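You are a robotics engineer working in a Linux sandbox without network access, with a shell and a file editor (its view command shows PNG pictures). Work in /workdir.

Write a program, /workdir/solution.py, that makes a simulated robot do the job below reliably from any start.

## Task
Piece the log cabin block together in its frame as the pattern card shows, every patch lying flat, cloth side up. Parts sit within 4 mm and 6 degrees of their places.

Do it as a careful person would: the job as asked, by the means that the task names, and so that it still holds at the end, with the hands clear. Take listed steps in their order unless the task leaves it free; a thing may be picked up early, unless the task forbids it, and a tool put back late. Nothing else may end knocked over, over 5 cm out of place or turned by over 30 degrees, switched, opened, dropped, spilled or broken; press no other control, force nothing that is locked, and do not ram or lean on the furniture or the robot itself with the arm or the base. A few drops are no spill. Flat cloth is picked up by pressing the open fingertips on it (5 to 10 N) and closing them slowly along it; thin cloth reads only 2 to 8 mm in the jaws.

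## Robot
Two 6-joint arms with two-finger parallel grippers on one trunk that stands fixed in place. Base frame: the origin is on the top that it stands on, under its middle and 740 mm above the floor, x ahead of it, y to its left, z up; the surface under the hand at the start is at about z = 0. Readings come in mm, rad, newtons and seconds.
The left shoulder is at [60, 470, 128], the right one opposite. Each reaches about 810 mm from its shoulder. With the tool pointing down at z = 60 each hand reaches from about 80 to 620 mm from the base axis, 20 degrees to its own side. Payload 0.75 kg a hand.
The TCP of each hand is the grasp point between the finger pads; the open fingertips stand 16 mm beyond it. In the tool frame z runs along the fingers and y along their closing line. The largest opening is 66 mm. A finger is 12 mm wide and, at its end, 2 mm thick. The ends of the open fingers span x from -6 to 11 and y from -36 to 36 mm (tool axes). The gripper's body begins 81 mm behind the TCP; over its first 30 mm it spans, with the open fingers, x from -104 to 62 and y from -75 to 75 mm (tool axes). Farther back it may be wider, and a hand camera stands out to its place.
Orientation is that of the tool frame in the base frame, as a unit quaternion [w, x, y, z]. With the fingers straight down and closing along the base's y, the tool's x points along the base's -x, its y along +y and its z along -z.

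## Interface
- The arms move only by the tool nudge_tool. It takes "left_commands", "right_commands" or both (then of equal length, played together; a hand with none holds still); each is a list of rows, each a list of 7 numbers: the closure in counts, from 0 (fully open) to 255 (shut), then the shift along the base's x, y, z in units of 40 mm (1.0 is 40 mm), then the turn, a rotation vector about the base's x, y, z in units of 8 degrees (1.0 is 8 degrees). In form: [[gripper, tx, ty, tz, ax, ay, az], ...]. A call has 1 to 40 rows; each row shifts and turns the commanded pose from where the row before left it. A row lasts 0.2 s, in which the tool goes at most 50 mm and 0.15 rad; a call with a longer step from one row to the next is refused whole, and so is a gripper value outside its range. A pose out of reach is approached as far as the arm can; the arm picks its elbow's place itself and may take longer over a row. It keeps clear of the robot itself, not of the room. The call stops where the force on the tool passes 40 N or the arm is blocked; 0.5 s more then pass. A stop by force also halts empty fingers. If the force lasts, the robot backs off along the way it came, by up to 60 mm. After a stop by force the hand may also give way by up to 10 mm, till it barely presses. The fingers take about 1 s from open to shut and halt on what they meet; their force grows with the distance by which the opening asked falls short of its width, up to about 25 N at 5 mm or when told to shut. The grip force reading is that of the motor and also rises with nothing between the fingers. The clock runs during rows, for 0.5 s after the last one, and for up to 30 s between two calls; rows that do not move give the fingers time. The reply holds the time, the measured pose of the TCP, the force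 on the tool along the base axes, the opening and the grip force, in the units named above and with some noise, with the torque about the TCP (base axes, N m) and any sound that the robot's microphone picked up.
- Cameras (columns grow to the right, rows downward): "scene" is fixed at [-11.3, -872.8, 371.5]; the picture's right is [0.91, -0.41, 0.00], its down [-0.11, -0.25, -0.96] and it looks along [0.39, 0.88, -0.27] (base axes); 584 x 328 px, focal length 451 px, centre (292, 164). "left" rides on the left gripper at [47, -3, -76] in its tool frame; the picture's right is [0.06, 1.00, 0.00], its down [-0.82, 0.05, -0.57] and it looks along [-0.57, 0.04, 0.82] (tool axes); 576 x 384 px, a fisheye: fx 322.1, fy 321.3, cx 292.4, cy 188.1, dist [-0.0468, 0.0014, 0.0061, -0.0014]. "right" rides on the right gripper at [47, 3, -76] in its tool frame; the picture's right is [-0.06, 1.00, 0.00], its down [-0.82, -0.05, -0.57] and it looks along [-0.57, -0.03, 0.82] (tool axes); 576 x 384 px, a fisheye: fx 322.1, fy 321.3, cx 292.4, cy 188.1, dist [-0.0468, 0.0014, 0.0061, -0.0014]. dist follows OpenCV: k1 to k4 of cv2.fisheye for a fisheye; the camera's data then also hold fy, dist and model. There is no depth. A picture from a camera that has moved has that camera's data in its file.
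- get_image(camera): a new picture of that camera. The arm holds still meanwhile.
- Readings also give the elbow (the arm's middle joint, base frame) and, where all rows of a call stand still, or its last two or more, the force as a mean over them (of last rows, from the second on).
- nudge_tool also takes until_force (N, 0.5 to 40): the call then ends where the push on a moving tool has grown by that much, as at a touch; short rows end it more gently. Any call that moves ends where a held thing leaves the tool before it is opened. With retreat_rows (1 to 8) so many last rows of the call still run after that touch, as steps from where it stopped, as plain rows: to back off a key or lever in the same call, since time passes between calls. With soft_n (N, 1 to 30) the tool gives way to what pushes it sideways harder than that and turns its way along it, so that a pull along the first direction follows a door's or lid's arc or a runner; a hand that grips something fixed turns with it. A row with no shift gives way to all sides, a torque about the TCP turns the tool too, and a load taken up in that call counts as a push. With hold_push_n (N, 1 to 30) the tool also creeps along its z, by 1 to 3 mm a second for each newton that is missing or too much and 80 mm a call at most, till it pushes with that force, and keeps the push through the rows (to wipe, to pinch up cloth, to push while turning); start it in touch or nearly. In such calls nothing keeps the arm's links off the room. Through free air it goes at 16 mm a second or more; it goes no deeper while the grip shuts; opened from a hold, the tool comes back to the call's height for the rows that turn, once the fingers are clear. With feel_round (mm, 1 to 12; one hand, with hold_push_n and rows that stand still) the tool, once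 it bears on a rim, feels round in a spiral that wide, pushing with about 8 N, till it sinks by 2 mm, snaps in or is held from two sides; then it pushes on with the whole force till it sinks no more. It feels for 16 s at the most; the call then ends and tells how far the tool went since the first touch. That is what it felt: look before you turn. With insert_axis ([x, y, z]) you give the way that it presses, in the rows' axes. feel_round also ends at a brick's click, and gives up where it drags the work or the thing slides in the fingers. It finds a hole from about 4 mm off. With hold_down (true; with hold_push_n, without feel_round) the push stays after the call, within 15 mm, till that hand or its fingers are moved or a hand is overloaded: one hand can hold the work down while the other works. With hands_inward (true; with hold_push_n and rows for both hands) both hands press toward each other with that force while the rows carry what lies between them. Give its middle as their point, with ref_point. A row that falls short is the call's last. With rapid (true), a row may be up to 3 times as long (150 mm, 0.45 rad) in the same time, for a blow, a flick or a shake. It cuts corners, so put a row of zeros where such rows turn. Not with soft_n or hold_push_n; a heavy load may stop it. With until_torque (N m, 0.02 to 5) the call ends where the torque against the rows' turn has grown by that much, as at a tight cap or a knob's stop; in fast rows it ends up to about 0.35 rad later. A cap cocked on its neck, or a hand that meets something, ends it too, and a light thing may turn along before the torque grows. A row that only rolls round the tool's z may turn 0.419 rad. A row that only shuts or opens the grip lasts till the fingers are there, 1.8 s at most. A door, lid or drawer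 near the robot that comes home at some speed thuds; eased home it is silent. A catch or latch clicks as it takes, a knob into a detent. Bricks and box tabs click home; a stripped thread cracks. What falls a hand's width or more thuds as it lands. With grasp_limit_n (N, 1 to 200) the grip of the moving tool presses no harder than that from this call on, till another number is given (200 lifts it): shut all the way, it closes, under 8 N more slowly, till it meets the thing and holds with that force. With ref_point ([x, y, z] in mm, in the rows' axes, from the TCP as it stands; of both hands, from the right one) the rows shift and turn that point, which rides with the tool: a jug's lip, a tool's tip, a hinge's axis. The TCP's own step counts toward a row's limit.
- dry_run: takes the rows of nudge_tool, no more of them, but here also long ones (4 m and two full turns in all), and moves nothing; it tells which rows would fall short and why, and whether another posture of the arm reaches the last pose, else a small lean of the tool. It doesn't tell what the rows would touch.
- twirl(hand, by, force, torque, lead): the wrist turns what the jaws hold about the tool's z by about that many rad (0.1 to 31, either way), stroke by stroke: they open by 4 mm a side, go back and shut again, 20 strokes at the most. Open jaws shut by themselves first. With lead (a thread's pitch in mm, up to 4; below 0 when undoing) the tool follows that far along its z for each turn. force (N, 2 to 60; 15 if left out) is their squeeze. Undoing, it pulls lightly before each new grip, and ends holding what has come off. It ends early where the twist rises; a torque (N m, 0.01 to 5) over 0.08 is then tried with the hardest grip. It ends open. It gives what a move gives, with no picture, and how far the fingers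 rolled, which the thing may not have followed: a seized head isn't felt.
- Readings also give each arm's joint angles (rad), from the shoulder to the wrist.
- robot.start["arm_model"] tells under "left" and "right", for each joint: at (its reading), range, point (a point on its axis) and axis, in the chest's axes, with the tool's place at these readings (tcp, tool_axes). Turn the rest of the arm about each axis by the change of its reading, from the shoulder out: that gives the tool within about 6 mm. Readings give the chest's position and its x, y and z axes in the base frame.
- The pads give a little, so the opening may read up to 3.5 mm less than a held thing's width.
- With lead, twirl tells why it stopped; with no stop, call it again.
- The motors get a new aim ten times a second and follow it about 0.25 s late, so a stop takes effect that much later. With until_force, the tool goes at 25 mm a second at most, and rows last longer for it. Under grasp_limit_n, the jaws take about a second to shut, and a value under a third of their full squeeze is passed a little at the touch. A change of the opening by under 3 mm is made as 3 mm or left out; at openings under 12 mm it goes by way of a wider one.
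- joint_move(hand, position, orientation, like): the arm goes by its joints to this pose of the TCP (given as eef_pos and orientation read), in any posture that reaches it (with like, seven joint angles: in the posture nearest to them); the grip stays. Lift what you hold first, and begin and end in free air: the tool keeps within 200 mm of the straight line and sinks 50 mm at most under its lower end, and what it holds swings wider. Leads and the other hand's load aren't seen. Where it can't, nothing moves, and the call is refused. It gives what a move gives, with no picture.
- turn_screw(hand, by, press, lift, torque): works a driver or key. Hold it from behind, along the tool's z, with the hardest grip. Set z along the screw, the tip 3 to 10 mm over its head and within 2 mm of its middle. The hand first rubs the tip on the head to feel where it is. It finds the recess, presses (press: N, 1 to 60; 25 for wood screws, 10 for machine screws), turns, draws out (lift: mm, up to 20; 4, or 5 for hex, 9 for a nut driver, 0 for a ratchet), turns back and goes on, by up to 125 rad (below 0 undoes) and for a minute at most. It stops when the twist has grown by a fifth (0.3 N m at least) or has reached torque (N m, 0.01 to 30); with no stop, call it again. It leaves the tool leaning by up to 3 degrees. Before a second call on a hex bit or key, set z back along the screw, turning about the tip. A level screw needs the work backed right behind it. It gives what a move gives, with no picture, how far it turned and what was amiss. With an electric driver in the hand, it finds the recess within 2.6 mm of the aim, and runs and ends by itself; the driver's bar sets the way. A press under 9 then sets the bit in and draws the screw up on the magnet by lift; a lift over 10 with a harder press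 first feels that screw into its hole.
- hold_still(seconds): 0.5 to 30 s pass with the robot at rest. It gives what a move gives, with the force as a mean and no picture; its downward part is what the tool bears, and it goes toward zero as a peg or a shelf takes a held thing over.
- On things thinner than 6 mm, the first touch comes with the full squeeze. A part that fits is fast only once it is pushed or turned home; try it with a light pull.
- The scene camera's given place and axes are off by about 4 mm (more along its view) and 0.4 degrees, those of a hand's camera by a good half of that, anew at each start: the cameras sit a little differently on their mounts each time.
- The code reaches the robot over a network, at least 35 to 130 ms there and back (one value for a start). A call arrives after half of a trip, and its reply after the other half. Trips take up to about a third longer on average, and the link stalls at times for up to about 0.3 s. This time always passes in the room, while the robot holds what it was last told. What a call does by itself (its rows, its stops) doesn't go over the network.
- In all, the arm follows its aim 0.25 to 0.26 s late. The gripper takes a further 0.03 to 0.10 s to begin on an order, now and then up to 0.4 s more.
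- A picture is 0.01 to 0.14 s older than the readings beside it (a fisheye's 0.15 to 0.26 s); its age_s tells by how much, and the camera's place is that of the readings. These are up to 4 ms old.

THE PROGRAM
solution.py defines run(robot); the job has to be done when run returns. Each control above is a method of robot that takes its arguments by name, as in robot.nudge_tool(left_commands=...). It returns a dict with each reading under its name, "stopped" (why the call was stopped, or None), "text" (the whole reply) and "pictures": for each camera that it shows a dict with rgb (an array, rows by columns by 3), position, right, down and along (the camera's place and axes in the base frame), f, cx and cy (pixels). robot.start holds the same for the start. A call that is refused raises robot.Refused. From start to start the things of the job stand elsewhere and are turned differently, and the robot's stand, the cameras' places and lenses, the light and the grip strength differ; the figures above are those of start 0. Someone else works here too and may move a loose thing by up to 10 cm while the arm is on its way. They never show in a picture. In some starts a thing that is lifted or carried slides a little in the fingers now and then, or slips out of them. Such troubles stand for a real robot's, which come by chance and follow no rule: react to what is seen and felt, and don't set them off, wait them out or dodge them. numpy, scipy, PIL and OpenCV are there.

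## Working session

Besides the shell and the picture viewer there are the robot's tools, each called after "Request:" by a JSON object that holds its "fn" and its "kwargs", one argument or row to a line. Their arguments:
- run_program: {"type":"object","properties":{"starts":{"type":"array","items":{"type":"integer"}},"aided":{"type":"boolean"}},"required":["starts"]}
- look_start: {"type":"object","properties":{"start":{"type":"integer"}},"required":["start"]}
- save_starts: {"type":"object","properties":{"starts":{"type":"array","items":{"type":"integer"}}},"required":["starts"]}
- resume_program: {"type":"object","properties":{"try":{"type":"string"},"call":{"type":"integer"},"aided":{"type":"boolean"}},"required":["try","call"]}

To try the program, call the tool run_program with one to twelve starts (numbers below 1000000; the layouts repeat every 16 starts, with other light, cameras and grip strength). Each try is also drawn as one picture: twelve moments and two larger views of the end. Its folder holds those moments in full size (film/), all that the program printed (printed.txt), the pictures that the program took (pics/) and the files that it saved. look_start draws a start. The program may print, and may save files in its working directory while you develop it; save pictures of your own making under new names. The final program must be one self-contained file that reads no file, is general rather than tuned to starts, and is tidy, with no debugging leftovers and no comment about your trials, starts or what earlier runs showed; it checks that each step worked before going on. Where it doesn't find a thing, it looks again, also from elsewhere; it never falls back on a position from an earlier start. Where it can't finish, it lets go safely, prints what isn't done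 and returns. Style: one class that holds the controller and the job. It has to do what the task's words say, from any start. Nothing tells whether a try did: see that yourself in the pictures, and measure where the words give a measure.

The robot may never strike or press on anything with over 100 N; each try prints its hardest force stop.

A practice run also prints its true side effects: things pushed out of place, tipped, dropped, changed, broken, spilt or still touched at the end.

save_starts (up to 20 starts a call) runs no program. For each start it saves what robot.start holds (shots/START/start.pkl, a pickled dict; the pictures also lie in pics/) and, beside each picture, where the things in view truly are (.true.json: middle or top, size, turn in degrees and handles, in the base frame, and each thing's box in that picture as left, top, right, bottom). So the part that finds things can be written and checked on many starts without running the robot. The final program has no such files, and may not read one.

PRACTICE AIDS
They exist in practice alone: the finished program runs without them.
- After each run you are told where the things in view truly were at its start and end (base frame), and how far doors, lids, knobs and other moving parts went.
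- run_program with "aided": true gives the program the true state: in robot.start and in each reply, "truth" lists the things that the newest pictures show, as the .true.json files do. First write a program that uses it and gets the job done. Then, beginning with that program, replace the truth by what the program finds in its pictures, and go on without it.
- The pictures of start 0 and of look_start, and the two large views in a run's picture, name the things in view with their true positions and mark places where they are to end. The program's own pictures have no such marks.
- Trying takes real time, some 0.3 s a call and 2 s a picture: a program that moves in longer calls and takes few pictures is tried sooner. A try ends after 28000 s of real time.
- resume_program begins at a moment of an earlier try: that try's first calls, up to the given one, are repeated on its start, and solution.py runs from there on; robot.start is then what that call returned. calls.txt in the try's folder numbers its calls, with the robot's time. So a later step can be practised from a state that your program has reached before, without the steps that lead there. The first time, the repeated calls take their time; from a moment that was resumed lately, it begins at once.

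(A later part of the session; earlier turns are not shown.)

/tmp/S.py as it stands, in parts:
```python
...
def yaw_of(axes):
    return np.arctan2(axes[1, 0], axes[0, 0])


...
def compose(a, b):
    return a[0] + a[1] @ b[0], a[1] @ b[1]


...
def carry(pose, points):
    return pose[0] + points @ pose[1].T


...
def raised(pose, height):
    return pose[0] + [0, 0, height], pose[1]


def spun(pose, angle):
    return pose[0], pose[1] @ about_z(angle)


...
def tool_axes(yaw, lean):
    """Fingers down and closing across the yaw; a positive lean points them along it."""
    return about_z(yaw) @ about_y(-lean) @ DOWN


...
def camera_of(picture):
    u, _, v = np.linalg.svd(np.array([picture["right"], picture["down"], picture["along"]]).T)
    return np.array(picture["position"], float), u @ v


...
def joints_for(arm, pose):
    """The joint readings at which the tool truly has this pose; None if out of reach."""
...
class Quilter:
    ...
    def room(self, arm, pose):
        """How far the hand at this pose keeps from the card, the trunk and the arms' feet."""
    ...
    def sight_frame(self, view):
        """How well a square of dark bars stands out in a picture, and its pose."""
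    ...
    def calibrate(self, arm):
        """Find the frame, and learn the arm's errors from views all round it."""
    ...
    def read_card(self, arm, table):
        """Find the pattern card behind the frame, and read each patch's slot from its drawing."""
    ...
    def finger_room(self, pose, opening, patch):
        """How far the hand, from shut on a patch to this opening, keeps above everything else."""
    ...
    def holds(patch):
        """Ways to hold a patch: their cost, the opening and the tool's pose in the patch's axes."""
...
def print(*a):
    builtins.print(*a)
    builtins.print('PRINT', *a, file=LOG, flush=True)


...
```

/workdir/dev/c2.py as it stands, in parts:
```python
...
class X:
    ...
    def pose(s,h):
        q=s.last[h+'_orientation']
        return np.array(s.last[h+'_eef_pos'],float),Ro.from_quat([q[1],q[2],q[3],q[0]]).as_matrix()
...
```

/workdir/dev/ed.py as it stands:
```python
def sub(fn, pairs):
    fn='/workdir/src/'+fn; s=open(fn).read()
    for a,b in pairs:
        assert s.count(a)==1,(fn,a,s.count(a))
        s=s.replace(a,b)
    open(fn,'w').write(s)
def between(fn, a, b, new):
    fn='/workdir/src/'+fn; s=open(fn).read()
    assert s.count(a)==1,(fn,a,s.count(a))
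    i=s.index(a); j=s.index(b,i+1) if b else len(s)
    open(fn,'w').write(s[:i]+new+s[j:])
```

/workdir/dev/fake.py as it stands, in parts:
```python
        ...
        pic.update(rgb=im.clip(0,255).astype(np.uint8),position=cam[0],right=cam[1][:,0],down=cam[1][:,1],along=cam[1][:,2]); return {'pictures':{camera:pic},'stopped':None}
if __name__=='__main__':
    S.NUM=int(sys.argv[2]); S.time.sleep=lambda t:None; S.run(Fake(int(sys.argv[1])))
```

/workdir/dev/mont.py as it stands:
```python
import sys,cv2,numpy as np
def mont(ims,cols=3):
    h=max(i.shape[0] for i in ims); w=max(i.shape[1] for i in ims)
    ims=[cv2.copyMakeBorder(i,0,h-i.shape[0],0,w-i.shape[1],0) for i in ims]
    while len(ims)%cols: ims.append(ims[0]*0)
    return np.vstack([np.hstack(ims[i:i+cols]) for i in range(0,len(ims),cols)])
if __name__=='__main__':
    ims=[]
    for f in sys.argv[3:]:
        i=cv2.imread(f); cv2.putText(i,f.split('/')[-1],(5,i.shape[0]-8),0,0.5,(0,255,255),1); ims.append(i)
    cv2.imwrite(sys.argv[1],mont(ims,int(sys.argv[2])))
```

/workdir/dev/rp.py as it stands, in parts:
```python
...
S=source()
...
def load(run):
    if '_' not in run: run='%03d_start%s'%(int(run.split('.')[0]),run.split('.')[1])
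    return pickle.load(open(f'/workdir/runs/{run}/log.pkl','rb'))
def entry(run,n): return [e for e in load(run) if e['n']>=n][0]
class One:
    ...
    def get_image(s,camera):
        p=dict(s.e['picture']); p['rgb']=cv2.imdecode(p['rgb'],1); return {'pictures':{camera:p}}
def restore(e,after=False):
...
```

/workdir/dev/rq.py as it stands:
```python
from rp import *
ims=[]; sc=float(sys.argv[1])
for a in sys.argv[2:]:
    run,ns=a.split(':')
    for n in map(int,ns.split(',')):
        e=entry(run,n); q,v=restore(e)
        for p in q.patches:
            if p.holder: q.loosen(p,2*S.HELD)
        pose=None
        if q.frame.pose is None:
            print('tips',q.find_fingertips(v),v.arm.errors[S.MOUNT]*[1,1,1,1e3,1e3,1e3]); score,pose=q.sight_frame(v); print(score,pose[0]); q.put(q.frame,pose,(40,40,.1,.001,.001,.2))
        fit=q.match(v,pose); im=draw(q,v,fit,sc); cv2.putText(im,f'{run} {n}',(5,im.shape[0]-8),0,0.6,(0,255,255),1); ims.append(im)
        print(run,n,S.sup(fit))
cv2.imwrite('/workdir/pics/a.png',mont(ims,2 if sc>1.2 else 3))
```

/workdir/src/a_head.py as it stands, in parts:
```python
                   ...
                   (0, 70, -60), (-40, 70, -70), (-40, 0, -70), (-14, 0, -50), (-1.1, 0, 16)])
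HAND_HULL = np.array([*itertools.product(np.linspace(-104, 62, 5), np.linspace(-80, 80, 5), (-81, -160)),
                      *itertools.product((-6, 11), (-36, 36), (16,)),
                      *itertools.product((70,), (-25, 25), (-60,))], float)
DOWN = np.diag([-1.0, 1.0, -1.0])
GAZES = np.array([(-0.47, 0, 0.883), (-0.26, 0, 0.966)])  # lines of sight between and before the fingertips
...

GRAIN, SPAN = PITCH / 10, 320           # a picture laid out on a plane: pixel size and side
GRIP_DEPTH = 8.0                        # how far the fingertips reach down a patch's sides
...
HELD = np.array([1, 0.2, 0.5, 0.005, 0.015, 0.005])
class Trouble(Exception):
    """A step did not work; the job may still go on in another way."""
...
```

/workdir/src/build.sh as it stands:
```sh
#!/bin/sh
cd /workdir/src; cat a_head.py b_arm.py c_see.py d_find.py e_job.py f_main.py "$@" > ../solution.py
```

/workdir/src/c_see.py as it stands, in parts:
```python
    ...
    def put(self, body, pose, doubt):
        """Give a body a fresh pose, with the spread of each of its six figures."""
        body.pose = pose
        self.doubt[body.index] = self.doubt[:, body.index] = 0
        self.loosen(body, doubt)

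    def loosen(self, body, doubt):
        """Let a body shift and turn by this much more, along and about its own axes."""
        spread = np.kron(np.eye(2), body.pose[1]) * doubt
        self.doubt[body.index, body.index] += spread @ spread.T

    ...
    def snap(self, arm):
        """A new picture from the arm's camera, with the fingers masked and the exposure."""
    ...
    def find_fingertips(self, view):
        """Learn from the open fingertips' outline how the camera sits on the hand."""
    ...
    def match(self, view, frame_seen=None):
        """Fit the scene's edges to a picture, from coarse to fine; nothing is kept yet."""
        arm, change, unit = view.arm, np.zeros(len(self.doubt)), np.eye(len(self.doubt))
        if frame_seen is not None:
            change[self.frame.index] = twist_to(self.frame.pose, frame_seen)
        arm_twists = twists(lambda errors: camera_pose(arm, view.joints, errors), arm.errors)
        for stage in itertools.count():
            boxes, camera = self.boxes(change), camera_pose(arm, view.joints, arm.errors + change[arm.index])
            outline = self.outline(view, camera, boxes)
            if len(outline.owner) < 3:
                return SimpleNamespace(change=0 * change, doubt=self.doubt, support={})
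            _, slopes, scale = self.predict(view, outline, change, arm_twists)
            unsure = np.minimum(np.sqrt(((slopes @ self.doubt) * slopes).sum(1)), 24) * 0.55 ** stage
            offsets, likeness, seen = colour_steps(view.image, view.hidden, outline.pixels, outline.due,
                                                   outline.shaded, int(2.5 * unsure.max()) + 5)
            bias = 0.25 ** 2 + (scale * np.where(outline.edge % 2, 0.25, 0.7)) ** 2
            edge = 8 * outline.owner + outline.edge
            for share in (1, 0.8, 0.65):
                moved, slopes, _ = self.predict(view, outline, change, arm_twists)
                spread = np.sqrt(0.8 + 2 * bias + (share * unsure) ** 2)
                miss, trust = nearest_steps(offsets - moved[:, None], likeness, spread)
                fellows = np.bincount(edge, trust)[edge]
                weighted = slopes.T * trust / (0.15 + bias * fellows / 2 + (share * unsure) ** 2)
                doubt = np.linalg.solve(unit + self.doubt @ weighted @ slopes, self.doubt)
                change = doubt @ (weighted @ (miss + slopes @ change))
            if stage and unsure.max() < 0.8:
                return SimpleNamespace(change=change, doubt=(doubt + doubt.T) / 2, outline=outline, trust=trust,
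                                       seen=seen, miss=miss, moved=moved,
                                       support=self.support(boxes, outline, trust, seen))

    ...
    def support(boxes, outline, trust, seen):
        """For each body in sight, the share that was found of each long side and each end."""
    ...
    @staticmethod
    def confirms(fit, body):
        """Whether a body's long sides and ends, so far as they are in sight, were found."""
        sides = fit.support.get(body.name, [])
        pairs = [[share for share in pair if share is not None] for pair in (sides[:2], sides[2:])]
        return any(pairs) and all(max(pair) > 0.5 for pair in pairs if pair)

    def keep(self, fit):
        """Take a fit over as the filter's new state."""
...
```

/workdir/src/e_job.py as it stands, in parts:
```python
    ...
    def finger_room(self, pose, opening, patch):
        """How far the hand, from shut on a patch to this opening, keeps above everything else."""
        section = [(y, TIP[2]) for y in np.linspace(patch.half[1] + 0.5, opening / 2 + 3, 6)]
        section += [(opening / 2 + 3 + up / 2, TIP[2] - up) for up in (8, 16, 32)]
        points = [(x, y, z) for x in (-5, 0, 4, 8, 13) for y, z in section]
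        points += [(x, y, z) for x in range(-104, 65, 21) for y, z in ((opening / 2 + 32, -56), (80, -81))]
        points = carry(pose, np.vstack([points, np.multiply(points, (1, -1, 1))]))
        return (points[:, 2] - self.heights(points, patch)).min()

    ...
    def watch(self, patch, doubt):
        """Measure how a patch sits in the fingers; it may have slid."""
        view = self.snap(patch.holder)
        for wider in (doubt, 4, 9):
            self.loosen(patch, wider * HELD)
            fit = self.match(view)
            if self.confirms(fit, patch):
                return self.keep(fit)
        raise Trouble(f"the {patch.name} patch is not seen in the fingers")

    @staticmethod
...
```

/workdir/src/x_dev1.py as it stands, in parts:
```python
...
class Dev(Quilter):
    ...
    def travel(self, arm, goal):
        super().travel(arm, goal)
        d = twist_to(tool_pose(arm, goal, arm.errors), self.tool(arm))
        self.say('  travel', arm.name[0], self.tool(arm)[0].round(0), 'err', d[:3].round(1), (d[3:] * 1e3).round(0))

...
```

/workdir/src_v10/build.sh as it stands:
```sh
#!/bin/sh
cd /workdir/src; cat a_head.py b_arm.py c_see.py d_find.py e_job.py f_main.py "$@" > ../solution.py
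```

```bash
cd /workdir/dev; cat > w1.py <<'EOF'
from rp import *
for run,n in (('13.6',378),('13.3',334)):
    q,v=restore(entry(run,n),True); p=q.P['green']; arm=q.arms[1]
    print(p.pose[0], np.degrees(S.yaw_of(p.pose[1])), 'card', q.card[0], np.degrees(S.yaw_of(q.card[1])))
    for hold in q.holds(p):
        if hold.opening>40 and abs(hold.pose[0][0]-4)<30:
            out=[]
            for spin in (0,np.pi):
                tool=S.compose(S.spun(p.pose,spin),hold.pose)
                j=S.joints_for(arm,S.raised(tool,15))
                out.append('%s room %.0f fr %.0f'%(None if j is None else j.round(1),q.room(arm,tool),q.finger_room(tool,hold.opening,p)))
            print('%.0f'%np.degrees(np.arcsin(hold.pose[1][0,2])),hold.pose[0].round(),*out)
EOF
python3 w1.py | awk 'NR%3==1'
```

```text
[ 564.48 -351.9     8.79] 11.913060404576003 card [618.27 -52.24 133.33] -14.000000000000002
-25 [22.  0. 14.] None room -73 fr -188 None room 8 fr 7
-20 [21.  0. 15.] None room -68 fr -170 None room 3 fr 7
-15 [20.  0. 16.] [0.2 1.  0.6 0.  1.8 0.1] room -63 fr -153 None room -1 fr 8
-10 [19.  0. 16.] [0.2 0.9 0.8 0.  1.6 0.1] room -57 fr -173 None room -5 fr 8
-5 [17.  0. 16.] [0.2 0.8 1.  0.  1.5 0.1] room -51 fr -154 None room -9 fr 9
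0 [16.  0. 17.] [0.2 0.7 1.1 0.  1.3 0.1] room -45 fr -134 None room -13 fr 10
5 [15.  0. 17.] [0.2 0.6 1.2 0.  1.2 0.1] room -41 fr -147 None room -16 fr -103
10 [13.  0. 18.] [0.2 0.6 1.4 0.  1.  0.1] room -37 fr -125 None room -25 fr -122
15 [12.  0. 18.] [ 0.2  0.5  1.5 -0.   0.9  0.1] room -32 fr -131 None room -32 fr -140
20 [10.  0. 18.] [ 0.2  0.5  1.6 -0.   0.8  0.1] room -28 fr -106 None room -37 fr -159
25 [ 9.  0. 18.] [ 0.2  0.4  1.7 -0.   0.6  0.1] room -23 fr -81 None room -43 fr -176
-25 [-2.  0. 14.] [ 0.4  0.9  0.9 -0.5  1.4 -1.6] room -43 fr -114 None room 2 fr 7
-20 [-3.  0. 15.] [ 0.4  0.9  0.8 -0.4  1.4 -1.7] room -42 fr -116 None room -7 fr 7
-15 [-4.  0. 16.] [ 0.4  0.9  0.8 -0.3  1.4 -1.7] room -41 fr -105 None room -15 fr -89
-10 [-5.  0. 16.] [ 0.3  0.9  0.7 -0.2  1.5 -1.8] room -38 fr -106 None room -23 fr -83
-5 [-7.  0. 16.] [ 0.3  0.9  0.7 -0.1  1.5 -1.8] room -32 fr -91 [0.3 1.  0.6 0.  1.6 1.3] room -30 fr -78
0 [-8.  0. 17.] [ 0.3  1.   0.6 -0.   1.6 -1.9] room -25 fr -93 [ 0.3  1.   0.7 -0.   1.5  1.3] room -35 fr -95
5 [-9.  0. 17.] None room -22 fr -95 [ 0.3  0.9  0.7 -0.1  1.5  1.4] room -33 fr -91
10 [-11.   0.  18.] None room -23 fr -76 [ 0.4  0.9  0.8 -0.2  1.4  1.4] room -33 fr -104
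15 [-12.   0.  18.] None room -24 fr -80 [ 0.4  0.9  0.8 -0.3  1.4  1.5] room -32 fr -100
20 [-14.   0.  18.] None room -26 fr -58 [ 0.4  0.9  0.9 -0.4  1.4  1.5] room -33 fr -96
25 [-15.   0.  18.] None room -16 fr -64 [ 0.5  0.9  0.9 -0.5  1.4  1.6] room -36 fr -103
```

```bash
cd /workdir/src; cat > x_run4.py <<'EOF'


def run(robot):
    q = Dev(robot)
    shots = []
    try:
        left, right = q.arms
        q.read_card(left, q.calibrate(left))
        q.calibrate(right)
        for yaw in range(-160, 150, 20):
            j = joints_for(right, (np.array([260, -560, 230.0]), tool_axes(np.radians(yaw), 0)))
            if j is None:
                continue
            q.travel(right, j)
            time.sleep(0.3)
            pic = robot.get_image(camera='scene')['pictures']['scene']
            shots.append((yaw, q.tool(right), pic))
        pickle.dump(shots, open('shots.pkl', 'wb'))
    except Exception:
        print(traceback.format_exc())
EOF
./build.sh x_dev1.py x_run4.py
```

```text
(no output)
```

Request:
{"fn": "run_program", "kwargs": {
  "starts": [2],
  "aided": true
}}

```text
start 2: the program ran to its end; ended at 101 s after 55 calls; force stops 0; side effects: none; picture: runs/014_start2/film.png
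truly, at the start (base frame, mm): red patch square middle [386.0, 418.0, 9.0], turned 39.0 degrees; cream patch square middle [299.0, -179.0, 9.0], turned 119.0 degrees; yellow patch strip middle [591.0, 325.0, 9.0], turned 85.0 degrees; green patch strip middle [517.0, -371.0, 9.0], turned 89.0 degrees; teal patch strip middle [460.0, -395.0, 9.0], turned 95.0 degrees; pink patch strip middle [423.0, 282.0, 9.0], turned 155.0 degrees; white patch strip middle [140.0, -99.0, 9.0], turned -81.0 degrees; blue patch strip middle [217.0, 229.0, 9.0], turned 12.0 degrees; purple patch strip middle [263.0, 397.0, 9.0], turned -137.0 degrees; orange patch strip middle [276.0, -322.0, 9.0], turned -103.0 degrees; beige patch strip middle [231.0, 299.0, 9.0], turned -4.0 degrees; brown patch strip middle [429.0, -260.0, 9.0], turned 170.0 degrees; black patch strip middle [394.0, 197.0, 9.0], turned 1.0 degrees; block frame middle [360.0, 5.0, 9.0], turned -90.0 degrees; pattern card middle [687.0, -35.0, 133.0], turned -96.0 degrees
truly, at the end (base frame, mm): red patch square middle [386.0, 418.0, 9.0], turned 39.0 degrees; cream patch square middle [299.0, -179.0, 9.0], turned 119.0 degrees; yellow patch strip middle [591.0, 325.0, 9.0], turned 85.0 degrees; green patch strip middle [517.0, -371.0, 9.0], turned 89.0 degrees; teal patch strip middle [460.0, -395.0, 9.0], turned 95.0 degrees; pink patch strip middle [423.0, 282.0, 9.0], turned 155.0 degrees; white patch strip middle [140.0, -99.0, 9.0], turned -81.0 degrees; blue patch strip middle [217.0, 229.0, 9.0], turned 12.0 degrees; purple patch strip middle [263.0, 397.0, 9.0], turned -137.0 degrees; orange patch strip middle [276.0, -322.0, 9.0], turned -103.0 degrees; beige patch strip middle [231.0, 299.0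, 9.0], turned -4.0 degrees; brown patch strip middle [429.0, -260.0, 9.0], turned 170.0 degrees; black patch strip middle [394.0, 197.0, 9.0], turned 1.0 degrees
```

```bash
cd /workdir/dev; cat > w2.py <<'EOF'
from rp import *
shots=pickle.load(open('/workdir/runs/014_start2/shots.pkl','rb'))
def proj(pic,P):
    c=S.camera_of(pic); s=(P-c[0])@c[1]; return s[...,:2]/s[...,2:]*pic['f']+[pic['cx'],pic['cy']]
ims=[]
for yaw,tool,pic in shots[::2]:
    im=(255*(pic['rgb'][...,::-1]/255)**0.6).astype(np.uint8).copy(); k=1.5
    im=cv2.resize(im,None,fx=k,fy=k,interpolation=cv2.INTER_CUBIC)
    for z in (-81,-111):
        u=proj(pic,S.carry(tool,np.array([(-104,-75,z),(62,-75,z),(62,75,z),(-104,75,z)],float)))*k
        cv2.polylines(im,[u.round().astype(np.int32)],True,(0,255,0),1)
    u=proj(pic,S.carry(tool,np.array([(-104,0,-81),(47,3,-76),(0,0,0)],float)))*k
    for p,c in zip(u,((0,0,255),(255,0,0),(0,255,255))): cv2.circle(im,tuple(p.round().astype(int).tolist()),3,c,-1)
    x,y=u[2].astype(int); im=im[max(0,y-290):y+40,max(0,x-180):x+180]; cv2.putText(im,str(yaw),(5,20),0,0.6,(0,255,255),1); ims.append(cv2.resize(im,(360,330)))
cv2.imwrite('/workdir/pics/a.png',mont(ims,4))
EOF
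python3 w2.py
```

```text
(no output)
```

View /workdir/pics/a.png

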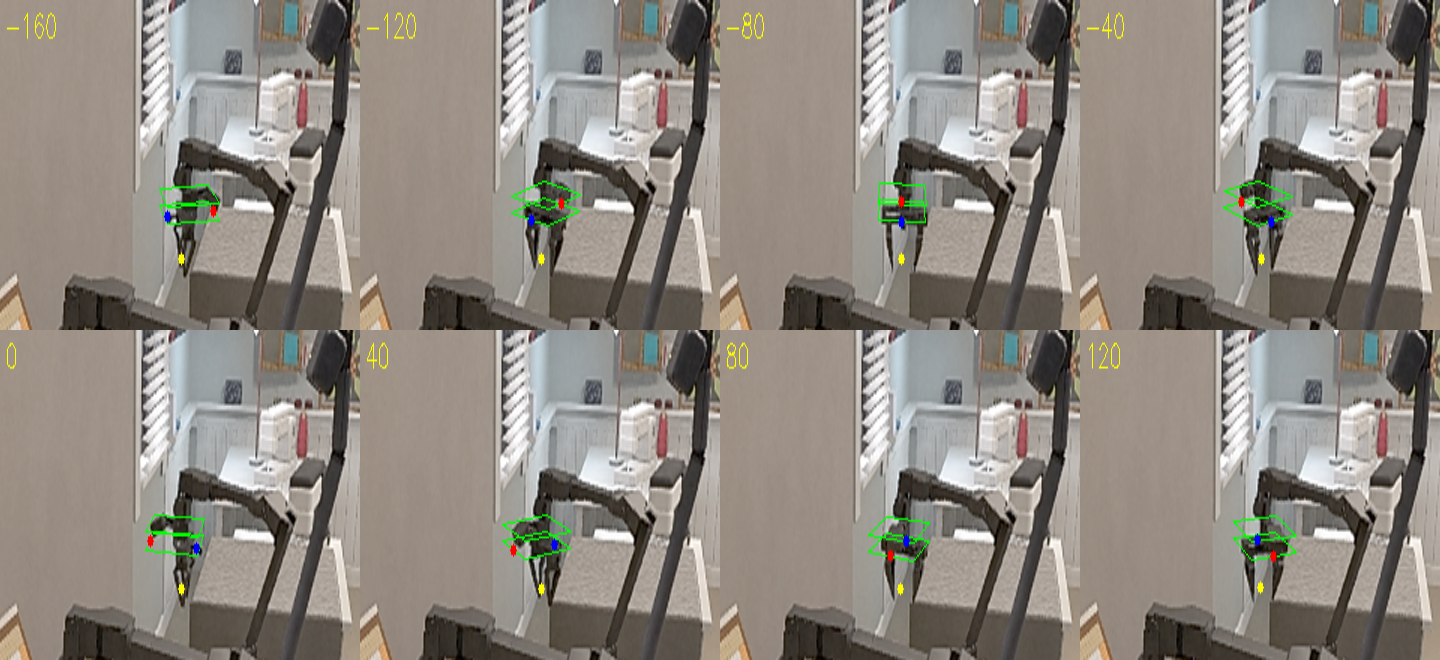

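Request:
{"fn": "run_program", "kwargs": {
  "starts": [0],
  "aided": true
}}

```text
start 0: the program ran to its end; ended at 98 s after 53 calls; force stops 0; side effects: none; picture: runs/015_start0/film.png
truly, at the start (base frame, mm): red patch square middle [516.0, -73.0, 9.0], turned -160.0 degrees; cream patch square middle [390.0, -148.0, 9.0], turned 84.0 degrees; yellow patch strip middle [220.0, 389.0, 9.0], turned 78.0 degrees; green patch strip middle [499.0, -381.0, 9.0], turned -113.0 degrees; teal patch strip middle [531.0, -273.0, 9.0], turned -98.0 degrees; pink patch strip middle [525.0, 365.0, 9.0], turned -39.0 degrees; white patch strip middle [439.0, -254.0, 9.0], turned 38.0 degrees; blue patch strip middle [372.0, 520.0, 9.0], turned -153.0 degrees; purple patch strip middle [531.0, 208.0, 9.0], turned 91.0 degrees; orange patch strip middle [256.0, -180.0, 9.0], turned -30.0 degrees; beige patch strip middle [363.0, 319.0, 9.0], turned -30.0 degrees; brown patch strip middle [269.0, -359.0, 9.0], turned 177.0 degrees; black patch strip middle [261.0, 176.0, 9.0], turned 2.0 degrees; block frame middle [360.0, 5.0, 9.0], turned -90.0 degrees; pattern card middle [676.0, 16.0, 133.0], turned -90.0 degrees
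truly, at the end (base frame, mm): red patch square middle [516.0, -73.0, 9.0], turned -160.0 degrees; cream patch square middle [390.0, -148.0, 9.0], turned 84.0 degrees; yellow patch strip middle [220.0, 389.0, 9.0], turned 78.0 degrees; green patch strip middle [499.0, -381.0, 9.0], turned -113.0 degrees; teal patch strip middle [531.0, -273.0, 9.0], turned -98.0 degrees; pink patch strip middle [525.0, 365.0, 9.0], turned -39.0 degrees; white patch strip middle [439.0, -254.0, 9.0], turned 38.0 degrees; blue patch strip middle [372.0, 520.0, 9.0], turned -153.0 degrees; purple patch strip middle [531.0, 208.0, 9.0], turned 91.0 degrees; orange patch strip middle [256.0, -180.0, 9.0], turned -30.0 degrees; beige patch strip middle [363.0, 319.0, 9.0], turned -30.0 degrees; brown patch strip middle [269.0, -359.0, 9.0], turned 177.0 degrees; black patch strip middle [261.0, 176.0, 9.0], turned 2.0 degrees
```

```bash
cd /workdir/dev; sed -i 's/014_start2/015_start0/; s/y-290):y+40,max(0,x-180):x+180\]/y-290):y+40,max(0,x-180):x+180]/' w2.py; python3 w2.py
```

```text
(no output)
```

View /workdir/pics/a.png

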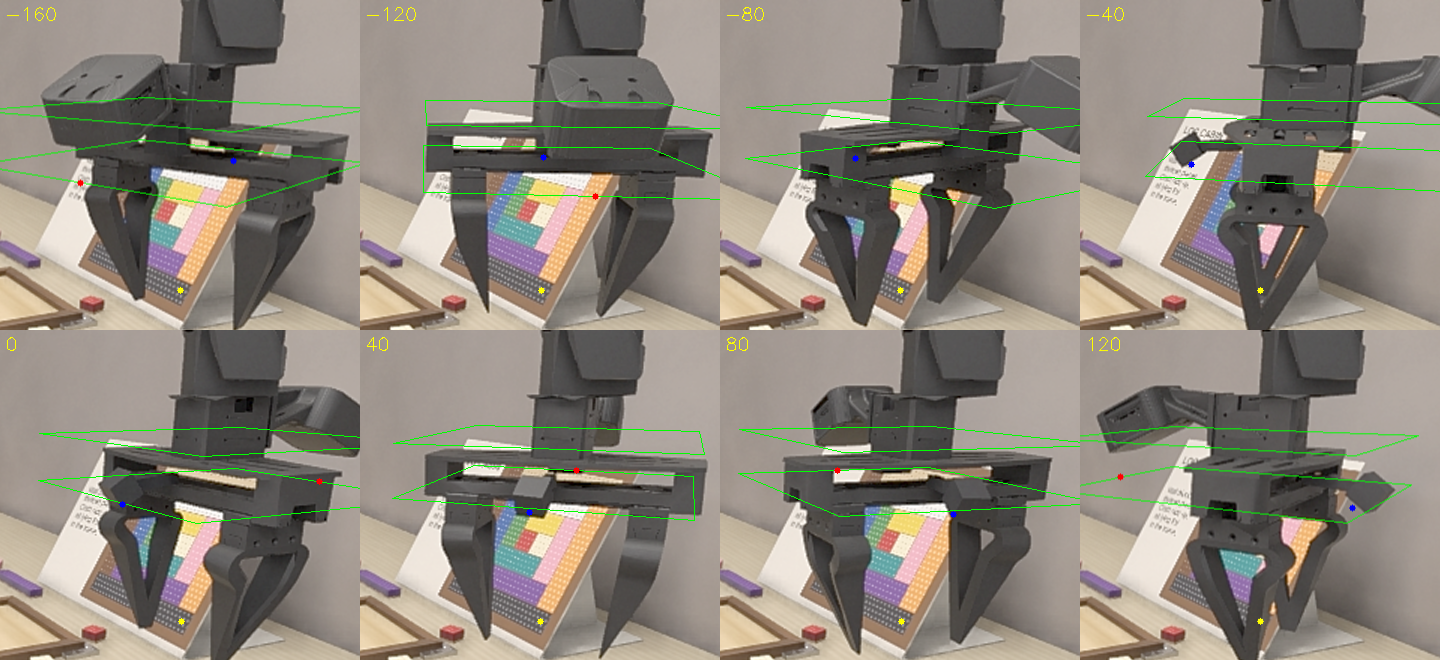

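```bash
cd /workdir/dev; cat > w2.py <<'EOF'
from rp import *
import itertools as it
shots=pickle.load(open('/workdir/runs/015_start0/shots.pkl','rb'))
def proj(pic,P):
    c=S.camera_of(pic); s=(P-c[0])@c[1]; return s[...,:2]/s[...,2:]*pic['f']+[pic['cx'],pic['cy']]
B=[((-24,24),(-80,80),(-68,-105)),((-112,0),(-28,28),(-95,-148)),((0,65),(-14,14),(-72,-100))]
ims=[]
for yaw,tool,pic in [s for s in shots if s[0] in(-140,-120,-40,-20,40,60,120,140)][:6]:
    im=(255*(pic['rgb'][...,::-1]/255)**0.6).astype(np.uint8).copy(); k=1.5
    im=cv2.resize(im,None,fx=k,fy=k,interpolation=cv2.INTER_CUBIC)
    for b,c in zip(B,((0,255,0),(0,0,255),(255,0,0))):
        u=proj(pic,S.carry(tool,np.array(list(it.product(*b)),float)))*k
        cv2.polylines(im,[cv2.convexHull(u.round().astype(np.int32))],True,c,1)
    u=proj(pic,tool[0])*k
    x,y=u.astype(int); im=im[max(0,y-290):y+40,max(0,x-240):x+240]; cv2.putText(im,str(yaw),(5,20),0,0.6,(0,255,255),1); ims.append(cv2.resize(im,(480,330)))
cv2.imwrite('/workdir/pics/a.png',mont(ims,3))
EOF
python3 w2.py
```

```text
(no output)
```

View /workdir/pics/a.png

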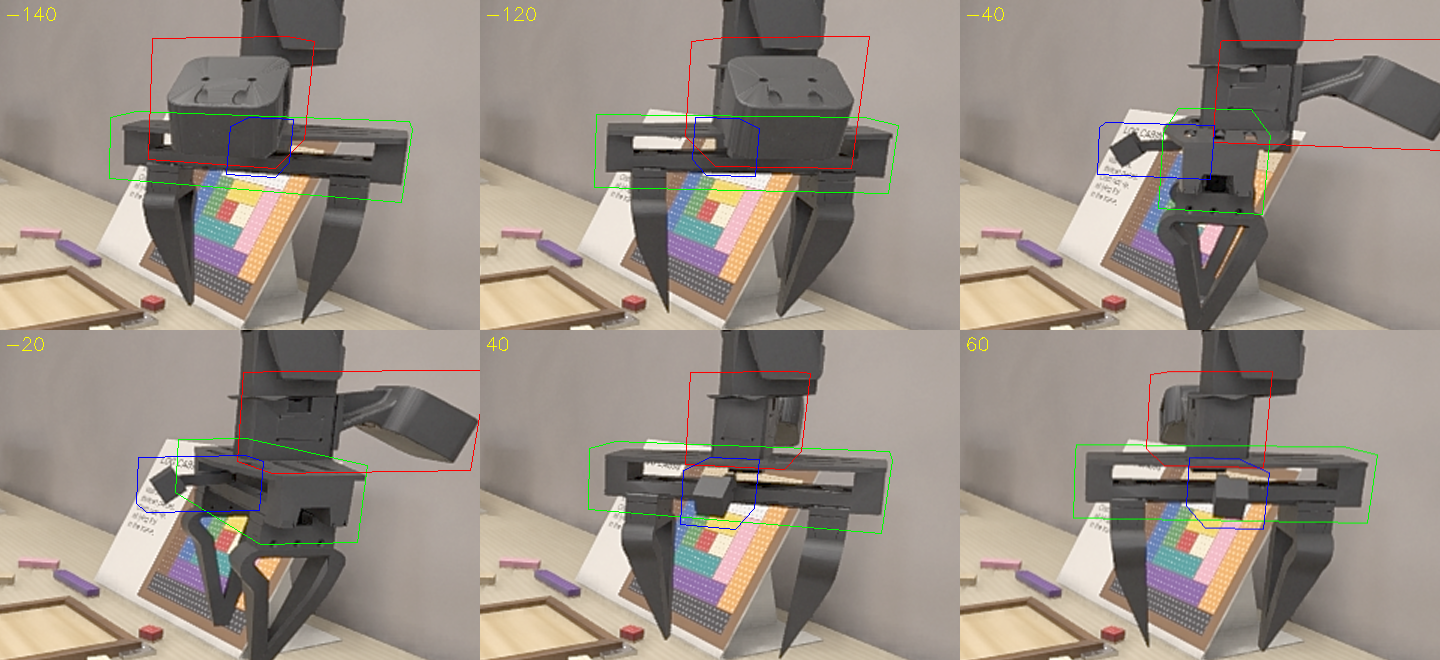

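```bash
cd /workdir; grep -n -B9 -A16 "slipped" runs/013_start8/say.txt | cut -c1-230; grep -n -B5 -A3 "not seen in" runs/013_start8/say.txt | cut -c1-200;  grep -n -B3 -A10 "black patch is not" runs/013_start6/say.txt | cut -c1-200
```

```text
283-[486 #296] ==== pink left cost 1.9 lay lean -15 [ 7.93  0.   15.65] 46.0 [367. -50.  17.] 0.2s
284-[490 #297]   travel r [ 303. -469.  258.] err [ 2.6  1.6 -0.1] [-2. -0.  5.]
285-[493 #298]   travel l [308. 442. 112.] err [ 1.3 -0.3  1.9] [-2. -3.  3.]
286-[493 #299] match l dcam [ 0.3 -0.2  0.2] [ 0. -1. -1.] bei:---9 blu:87-- bro:89-- fra:-798 pin:8997 red:8697 tea:---5 whi:--9- yel:-87-
287-[495 #300]   travel l [343. 402.  52.] err [-0.7  0.9 -0.3] [ 1. -1. -1.]
288-[495 #301] match l dcam [-0.3 -0.2 -0.1] [-1.  1. -0.] pin:8989 red:8585 yel:5979
289-[497 #302]   settle True (0.3 1.2 -0.1|-2)
290-[498 #303]   settle True (-0.4 0.1 0.1|2)
291-STOP stopped in row 6 (left hand): the held thing left the tool; the commanded pose is now the measured one
292:PRINT the pink patch slipped out of the fingers
293-[503 #306]   travel l [329. 427. 230.] err [ 3.  -1.6  3.4] [-4. -9. -3.]
294-[503 #307]   sight 18.0 pin 0.19[337. 406.]
295-[503 #307]   sight 26.0 pin 0.27[336. 408.]
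296-[503 #307]   sight 35.0 pin 0.34[334. 410.]
297-[503 #307]   sight 44.0 pin 0.44[334. 413.]
298-[503 #307] match l dcam [ 0.4 -0.5  0. ] [ 1. -0.  1.] blu:88-- bro:79-- fra:8798 pin:8999 pur:--8- red:8587 yel:6848
299-[503 #307] FOUND pink est [337.2 406.    7.1] yaw 131.7 tilt 2.4 | true [332.0, 404.0, 9.0] 131.0 tilt 0 err [ 5.2  2.  -1.9]
300-[503 #308] match l dcam [ 0.1 -0.2  0.2] [1. 0. 1.] blu:88-- bro:69-- fra:8798 pin:8999 pur:--8- red:8487 yel:5848
301-[511 #309]   travel l [328. 380. 137.] err [0.3 0.1 3.8] [11.  3. -2.]
302-[511 #310] match l dcam [-0.5 -0.3  0.2] [ 1.  1. -0.] pin:8799 red:9686 yel:7869
303-[511 #310] MEASURED pink est [336.9 406.    9. ] yaw 131.8 tilt 0.0 | true [332.0, 404.0, 9.0] 131.0 tilt 0 err [ 4.9  2.  -0. ]
304-[511 #310] ==== pink left cost 2.0 lay lean -15 [ 7.93  0.   15.65] 46.0 [367. -50.  17.] 0.2s
305-[518 #311]   travel l [306. 442. 110.] err [1.4 0.3 0.1] [ 2. -4.  4.]
306-[518 #312] match l dcam [0.  0.1 0.1] [ 0. -1. -0.] bei:---9 blu:87-- bro:89-- fra:-788 pin:8997 red:8697 tea:---5 whi:--9- yel:-87-
307-[520 #313]   travel l [343. 401.  53.] err [0.5 0.9 0.3] [ 2. -3.  1.]
308-[520 #314] match l dcam [0. 0. 0.] [-1.  0.  0.] pin:8989 red:8585 yel:5979
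192-[331 #191] WATCH purple est [311.    3.1  66.1] yaw -89.7 tilt 0.2 held [ 4.1  0.  15.1] | true [305.0, 2.0, 66.0] -90.0 tilt 0 err [6.  1.1 0.1]
193-[335 #194]   settle True (0.1 1.3 0.3|-1) (-0.9 0.4 -2.4|0) (0.4 0.1 0.2|-3)
194-[335 #195] match l dcam [ 0.   0.2 -0.1] [-1.  0. -2.] bei:88-- bla:87-- fra:---7 ora:45-- pur:87-0 whi:-6--
195-[335 #195] match l dcam [ 0.   0.2 -0.1] [-1.  0. -2.] bei:88-- bla:87-- fra:---7 ora:12-- pur:88-1 whi:-6--
196-[335 #195] match l dcam [ 0.   0.2 -0.1] [-1.  0. -2.] bei:88-- bla:87-- fra:---7 ora:45-- pur:88-0 whi:-6--
197:PRINT the purple patch is not seen in the fingers
198-[340 #197]   travel l [169.  95.  80.] err [ 0.4 -1.7  1.1] [-2.  1. -3.]
199-[342 #198]   settle True (-0.9 -0.3 1.4|7)
200-[343 #199]   settle True (0.8 -0.7 0.7|-1)
71-[107 #45] match l dcam [1.1 1.2 0.5] [-4. -1. -1.] bla:7996 blu:856- bro:98-- fra:8888 gre:88-- pin:988- pur:-87- red:5858
72-[110 #46]   travel l [246.  88.  52.] err [ 0.9  0.6 -0.8] [-4. -3.  0.]
73-[110 #47] match l dcam [0.6 0.5 0.1] [-1. -1. -0.] bei:7-8- bla:700- fra:--88 red:79-5
74:PRINT the black patch is not where it was
75-[114 #49]   travel l [214.  91. 225.] err [-1.2 -1.3 -2. ] [ 1.  1. -3.]
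76-[114 #50]   sight 18.0 bla 0.07[310.  84.]
77-[114 #50]   sight 26.0 bla 0.09[307.  83.]
78-[114 #50]   sight 35.0 bla 0.33[301.  85.]
79-[114 #50]   sight 44.0 bla 0.53[306.  81.]
80-[114 #50] match l dcam [ 1.   0.4 -0.4] [-0. -0.  2.] bei:8888 bla:8899 blu:8569 fra:6888 red:5-9- yel:98--
81-[114 #50] FOUND black est [310.2  84.   11.8] yaw 155.9 tilt 4.5 | true [302.0, 88.0, 9.0] -24.0 tilt 0 err [ 8.2 -4.   2.8]
82-[114 #51] match l dcam [ 0.1  0.  -0. ] [ 0. -0. -0.] bei:888- bla:8899 blu:8479 fra:5787 red:6-9- yel:99--
83-[121 #52]   travel l [324.  30. 203.] err [ 2.4 -1.6  1.2] [-5. -1. -6.]
84-[121 #53] match l dcam [-0.1  0.3 -0.4] [ 1. -0. -0.] bei:889- bla:8789 blu:8578 fra:7787 pin:8989 pur:886- red:7998
```

```bash
cd /workdir/dev; python3 rq.py 1.25 13.8:195 13.3:199
```

```text
13.8 195 bei:88-- bla:87-- fra:---8 ora:45-- pur:87-4 whi:-6--
13.3 199 bei:88-- bla:86-- fra:---7 pin:7--- pur:87-1 whi:-7--
```

View /workdir/pics/a.png

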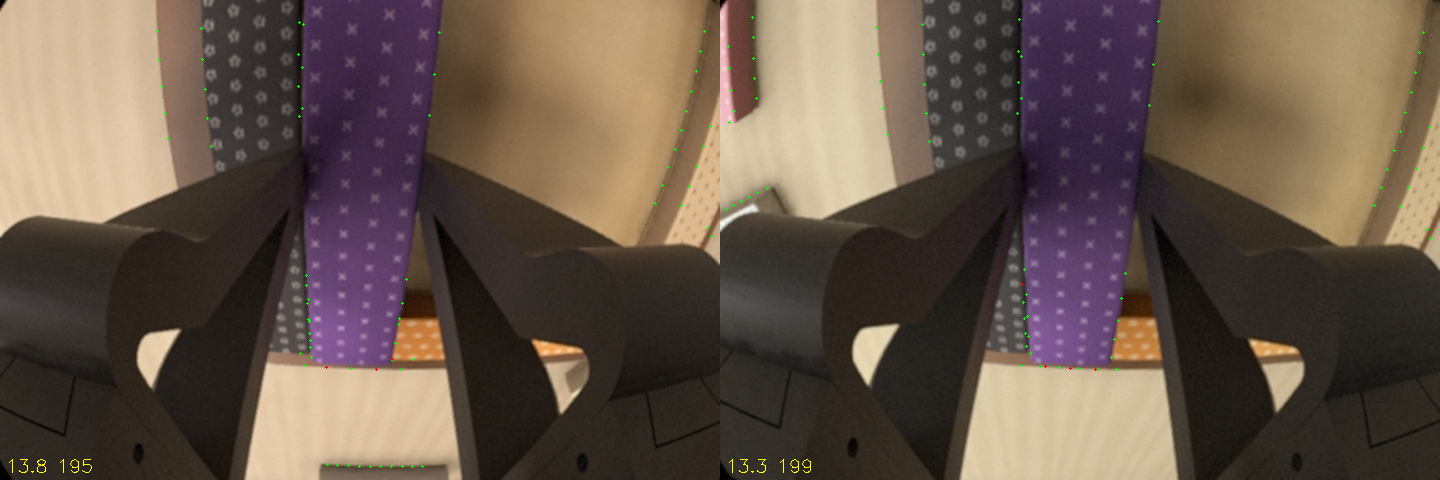

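```bash
cd /workdir/dev; cat > w3.py <<'EOF'
from ed import *
sub('a_head.py',[('''HAND_HULL = np.array([*itertools.product(np.linspace(-104, 62, 5), np.linspace(-80, 80, 5), (-81, -160)),
                      *itertools.product((-6, 11), (-36, 36), (16,)),
                      *itertools.product((70,), (-25, 25), (-60,))], float)
''','''HAND_BODY = np.array([*itertools.product((-22, 22), range(-77, 78, 22), (-72, -100)),     # the fingers' rail
                      *itertools.product(range(-108, -20, 21), (-24, 24), (-97, -142)),  # the bracket
                      *itertools.product((42, 62), (-10, 10), (-74, -97)),               # the camera
                      *itertools.product((-42, 0, 42), (-42, 0, 42), (-150, -200))], float)
HAND_HULL = np.array([*HAND_BODY, *itertools.product((-6, 11), (-36, 36), (16,)),
                      *itertools.product((-28, 28), (-60, 60), (-50,))])
''')])
sub('e_job.py',[('''        points += [(x, y, z) for x in range(-104, 65, 21) for y, z in ((opening / 2 + 32, -56), (80, -81))]
        points = carry(pose, np.vstack([points, np.multiply(points, (1, -1, 1))]))
''','''        points += [(x, opening / 2 + 30, -52) for x in (-28, 0, 28)]
        points = carry(pose, np.vstack([points, np.multiply(points, (1, -1, 1)), HAND_BODY]))
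'''),
('''        view = self.snap(patch.holder)
        for wider in (doubt, 4, 9):
            self.loosen(patch, wider * HELD)
            fit = self.match(view)
            if self.confirms(fit, patch):
                return self.keep(fit)
        raise Trouble(f"the {patch.name} patch is not seen in the fingers")
''','''        view, fits = self.snap(patch.holder), []
        for wider in (doubt, 4, 9):
            self.loosen(patch, wider * HELD)
            fits.append(self.match(view))
            if self.confirms(fits[-1], patch):
                return self.keep(fits[-1])
        if not self.confirms(fits[0], patch, ends=False):
            raise Trouble(f"the {patch.name} patch is not seen in the fingers")
        return self.keep(fits[0])
''')])
sub('c_see.py',[('''    def confirms(fit, body):
        """Whether a body's long sides and ends, so far as they are in sight, were found."""
        sides = fit.support.get(body.name, [])
''','''    def confirms(fit, body, ends=True):
        """Whether a body's long sides and ends, so far as they are in sight, were found."""
        sides = fit.support.get(body.name, [])[:4 if ends else 2]
'''),
('''        for stage in itertools.count():
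''','''        for stage in itertools.count(0 if frame_seen is None else STAGE):
'''),
('''doubt=self.doubt, support={})''','''doubt=self.doubt, support={}, share=0)'''),
('''seen=seen, miss=miss, moved=moved,''','''seen=seen, miss=miss, moved=moved, share=trust @ seen / (seen.sum() + 1),''')])
sub('a_head.py',[('GRAIN, SPAN =','STAGE = 0\nGRAIN, SPAN =')])
EOF
python3 w3.py; cat > w4.py <<'EOF'
from rp import *
import os
from multiprocessing import Pool
runs=[os.path.basename(os.path.dirname(f)) for f in sorted(glob.glob('/workdir/runs/01[0-3]*/log.pkl'))]
def job(a):
    run,stage=a; S.STAGE=stage or 0
    L=load(run); out=''
    q,v=restore(L[0]); last=None; n={'left':0,'right':0}
    for e in L[:12]:
        if e['arm']=='left' and n['left']>=4 or n['right']>=4: continue
        arm=[a for a in q.arms if a.name==e['arm']][0]
        if e is not L[0]:
            for a,b in zip(q.arms,e['state']['arms']): a.joints=b.joints; a.opening=b.opening
            q.robot=One(e); v=q.snap(arm)
        first=n[arm.name]==0
        if first: q.find_fingertips(v)
        score,pose=q.sight_frame(v)
        if q.frame.pose is None: q.put(q.frame,pose,(40,40,.1,.001,.001,.2))
        fit=q.match(v,pose if first or stage is not None else None); q.keep(fit); n[arm.name]+=1
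        out+=' %.0f/%.0f'%(100*score,100*fit.share)
    return '%s %s %s'%(run,stage,out)
if __name__=='__main__':
    with Pool(os.cpu_count()) as p:
        for r in p.imap(job,[(r,s) for r in runs for s in (None,0,2)]): print(r)
EOF
nproc; OMP_NUM_THREADS=1 OPENBLAS_NUM_THREADS=1 python3 w4.py
```

```text
2
010_start0 None  80/78 70/81 68/79 74/85 81/84 68/85 69/78 73/84
010_start0 0  80/78 70/80 68/41 74/85 81/84 68/85 69/78 73/84
010_start0 2  80/78 70/80 68/22 74/76 81/84 68/45 68/77 72/83
010_start4 None  80/81 67/83 68/81 74/84 82/80 70/85 72/76 73/82
010_start4 0  80/81 67/83 68/76 74/85 82/80 70/85 72/76 73/82
010_start4 2  80/81 67/83 68/27 74/83 82/80 69/85 72/77 73/80
010_start7 None  80/80 63/82 69/81 77/85 82/83 70/84 70/79 74/84
010_start7 0  80/80 63/82 69/81 77/85 82/83 70/84 70/79 74/84
010_start7 2  80/79 63/82 69/38 78/85 82/83 70/83 70/80 74/84
011_start4 None  82/81 69/85 73/78 72/83
011_start4 0  82/81 69/84 73/77 72/83
011_start4 2  82/81 69/84 73/55 72/81
012_start1 None  70/80 65/48 71/23 63/35 70/83 66/81 67/83 71/83
012_start1 0  70/80 65/78 66/37 60/55 70/83 66/82 66/83 70/83
012_start1 2  70/85 59/79 52/33 59/34 70/83 66/82 67/30 71/66
012_start5 None  77/79 65/82 70/79 73/83 80/78 63/84 68/80 70/83
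012_start5 0  77/79 65/82 70/40 72/83 80/78 62/84 68/80 70/83
012_start5 2  77/79 65/82 70/15 72/84 80/78 62/84 68/79 70/82
012_start6 None  72/83 66/51 73/33 74/36 76/81 69/83 69/83 73/83
012_start6 0  72/83 66/51 73/27 74/33 76/81 69/83 69/83 73/83
012_start6 2  72/87 63/83 67/30 67/81 76/81 69/83 69/48 73/83
013_start1 None  70/80 65/48 72/23 63/36 70/83 65/82 66/82 70/83
013_start1 0  70/80 65/78 67/39 60/52 70/83 66/82 66/82 71/83
013_start1 2  70/85 59/79 52/35 59/27 70/83 65/81 66/30 71/47
013_start2 None  81/83 72/81 69/83 77/85 83/79 69/78 70/76 73/81
013_start2 0  81/83 72/81 69/82 77/86 83/79 69/78 70/76 73/81
013_start2 2  81/83 72/81 69/28 76/85 83/79 69/78 70/75 73/79
013_start3 None  80/77 73/81 68/81 76/85 82/78 71/81 72/76 73/82
013_start3 0  80/77 73/81 68/81 76/85 82/78 71/82 72/76 73/82
013_start3 2  80/77 73/80 68/34 77/75 82/76 70/82 72/74 74/83
013_start5 None  77/79 65/82 70/78 73/84 80/78 63/83 68/80 70/83
013_start5 0  77/79 65/82 70/44 73/84 80/77 63/83 68/80 70/83
013_start5 2  77/79 65/82 70/17 72/84 80/77 62/83 68/57 69/83
013_start6 None  72/83 66/82 69/83 65/86 76/81 70/82 70/83 73/83
013_start6 0  72/83 66/82 69/83 65/86 76/81 70/82 70/83 73/83
013_start6 2  72/87 64/83 67/33 65/83 76/81 70/82 69/44 73/82
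013_start8 None  79/78 69/82 66/79 76/85 75/82 72/84 76/78 74/84
013_start8 0  79/78 69/83 66/80 76/85 75/82 72/84 76/78 74/84
013_start8 2  79/79 69/83 66/32 76/82 75/82 71/84 76/78 74/56
```

```bash
cd /workdir/dev; cat > w4.py <<'EOF'
from rp import *
import os,itertools
from multiprocessing import Pool
runs=['012_start1','012_start6','013_start1','013_start6','013_start5']
def job(a):
    run,stage=a; S.STAGE=stage or 0
    L=load(run); out=''
    q,v=restore(L[0]); last=None; n={'left':0,'right':0}
    for e in L[:12]:
        if e['arm']=='left' and n['left']>=4 or n['right']>=4: continue
        arm=[a for a in q.arms if a.name==e['arm']][0]
        if e is not L[0]:
            for a,b in zip(q.arms,e['state']['arms']): a.joints=b.joints; a.opening=b.opening
            q.robot=One(e); v=q.snap(arm)
        first=n[arm.name]==0
        pose=q.frame.pose
        if first: q.find_fingertips(v); score,pose=q.sight_frame(v)
        if q.frame.pose is None: q.put(q.frame,pose,(40,40,.1,.001,.001,.2))
        fits=[q.match(v,(pose[0]+[x,y,0],pose[1])) for x,y in itertools.product((0,-14,14),repeat=2)]
        fit=max(fits,key=lambda f:f.share); q.keep(fit); n[arm.name]+=1
        out+='\n    '+' '.join('%.0f'%(100*f.share) for f in fits)+'  '+str((arm.errors[:6]*1e3).round())
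    return '%s %s %s'%(run,stage,out)
if __name__=='__main__':
    with Pool(os.cpu_count()) as p:
        for r in p.imap(job,[(r,s) for r in runs[:3] for s in (1,2)]): print(r)
EOF
OMP_NUM_THREADS=1 OPENBLAS_NUM_THREADS=1 python3 w4.py
```

```text
012_start1 1 
    85 80 85 85 80 85 80 80 80  [ -1.  -1.  -2.  18. -24.   1.]
    79 55 60 79 55 60 44 30 27  [ -3. -10.   1.  24. -12.  -6.]
    84 58 42 60 41 29 43 40 30  [ -0.   2. -17.  14. -14. -25.]
    82 39 42 56 15 15 54 18 20  [ -4.   2. -15.  14. -17. -27.]
    83 83 83 83 83 83 83 83 83  [ -2.   3.  -2. -13. -39.  31.]
    82 49 46 51 20 19 58 28 27  [  4.   4.   0. -21. -37.  39.]
    83 47 63 46 18 29 49 22 33  [  7.   4.   4. -21. -37.  45.]
    83 56 60 45 18 20 48 22 31  [  5.   3.   2. -18. -33.  45.]
012_start1 2 
    85 85 55 85 85 64 80 80 57  [ -1.  -1.  -2.  18. -24.   1.]
    80 55 60 35 16 38 44 30 28  [ -3. -10.   1.  24. -12.  -6.]
    52 61 40 21 41 29 27 41 27  [ 27.  19. -33.  16. -16. -58.]
    49 42 31 15 20 14 34 19 18  [ 36.  13. -17.  15. -25. -49.]
    83 83 83 79 71 60 83 83 83  [ -8.  -2.   5. -10. -35.  57.]
    82 45 48 50 14 21 58 24 32  [-10.   2.   2. -22. -36.  49.]
    83 46 54 44 14 21 48 20 30  [ -8.   2.   6. -22. -36.  52.]
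    83 54 54 40 14 13 46 22 22  [-10.   2.   3. -19. -33.  51.]
012_start6 1 
    87 87 87 87 87 87 86 84 86  [ -0.   0.  -1.  -9. -26.  -0.]
    83 58 62 45 23 28 83 58 62  [  1.   3.  -3. -10. -17.  24.]
    83 34 39 60 15 14 58 21 23  [ -0.   9. -13. -14. -18.  15.]
    86 50 49 48 15 18 48 15 18  [ -0.  12. -16. -14. -17.  17.]
    81 81 81 81 81 81 81 81 81  [  5.   0.  -1.  -8. -20. -31.]
    83 52 44 47 19 14 59 31 24  [ -2.   3.  -4. -12. -11. -42.]
    83 49 59 43 16 22 44 15 23  [ -0.   3.   2.  -9. -12. -38.]
    83 56 57 44 18 21 47 20 27  [ -1.   1.  -2.  -6.  -8. -37.]
012_start6 2 
    87 87 59 87 87 61 86 86 72  [  0.  -1.  -1. -13. -23.  -1.]
    83 61 62 45 24 29 42 31 41  [  1.   4.  -6.  -9. -17.  20.]
    82 36 34 56 15 11 57 17 18  [  0.  11. -17. -14. -15.  14.]
    86 48 50 45 11 16 45 11 19  [  0.  14. -18. -14. -16.  16.]
    81 81 81 81 81 81 81 81 81  [  4.  -0.  -1.  -8. -20. -31.]
    83 52 44 48 18 12 59 32 23  [ -3.   3.  -4. -12. -11. -42.]
    83 49 58 42 16 20 45 17 22  [ -1.   3.   2. -10. -11. -38.]
    83 54 55 39 12 15 44 17 24  [ -2.   1.  -2.  -6.  -7. -36.]
013_start1 1 
    85 80 85 85 80 85 80 80 80  [ -1.  -1.  -2.  18. -24.   1.]
    79 55 60 79 55 60 44 30 27  [ -3. -10.   1.  24. -12.  -6.]
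    83 58 43 58 40 28 61 41 31  [ -0.   3. -18.  14. -12. -24.]
    82 37 42 56 14 17 55 18 19  [ -4.   3. -14.  14. -17. -25.]
    83 83 83 83 83 83 83 83 83  [ -2.   4.  -1. -11. -37.  32.]
    82 48 47 50 17 23 58 28 32  [  3.   5.  -1. -21. -35.  37.]
    82 48 62 48 19 29 47 21 30  [  5.   3.   7. -20. -39.  42.]
    83 55 60 45 17 18 48 21 30  [  3.   3.   3. -16. -34.  40.]
013_start1 2 
    85 85 55 85 85 64 80 80 57  [ -1.  -1.  -2.  18. -24.   1.]
    80 55 60 35 16 38 44 30 28  [ -3. -10.   1.  24. -12.  -6.]
    62 60 42 18 40 30 31 41 28  [ -2. -15.   3.  12. -16.   7.]
    16 17 28 18 18 29 21 18 29  [ -7.  -6.  19.  14. -39.  -4.]
    83 83 83 83 70 60 83 83 83  [ 12.   6.  -4. -10. -36.  35.]
    82 49 46 51 18 18 58 28 26  [ 16.   7.  -4. -20. -34.  38.]
    82 47 56 43 15 22 47 21 24  [ 17.   5.   5. -19. -39.  41.]
    83 54 55 43 14 15 49 22 25  [ 15.   4.   2. -15. -34.  40.]
```

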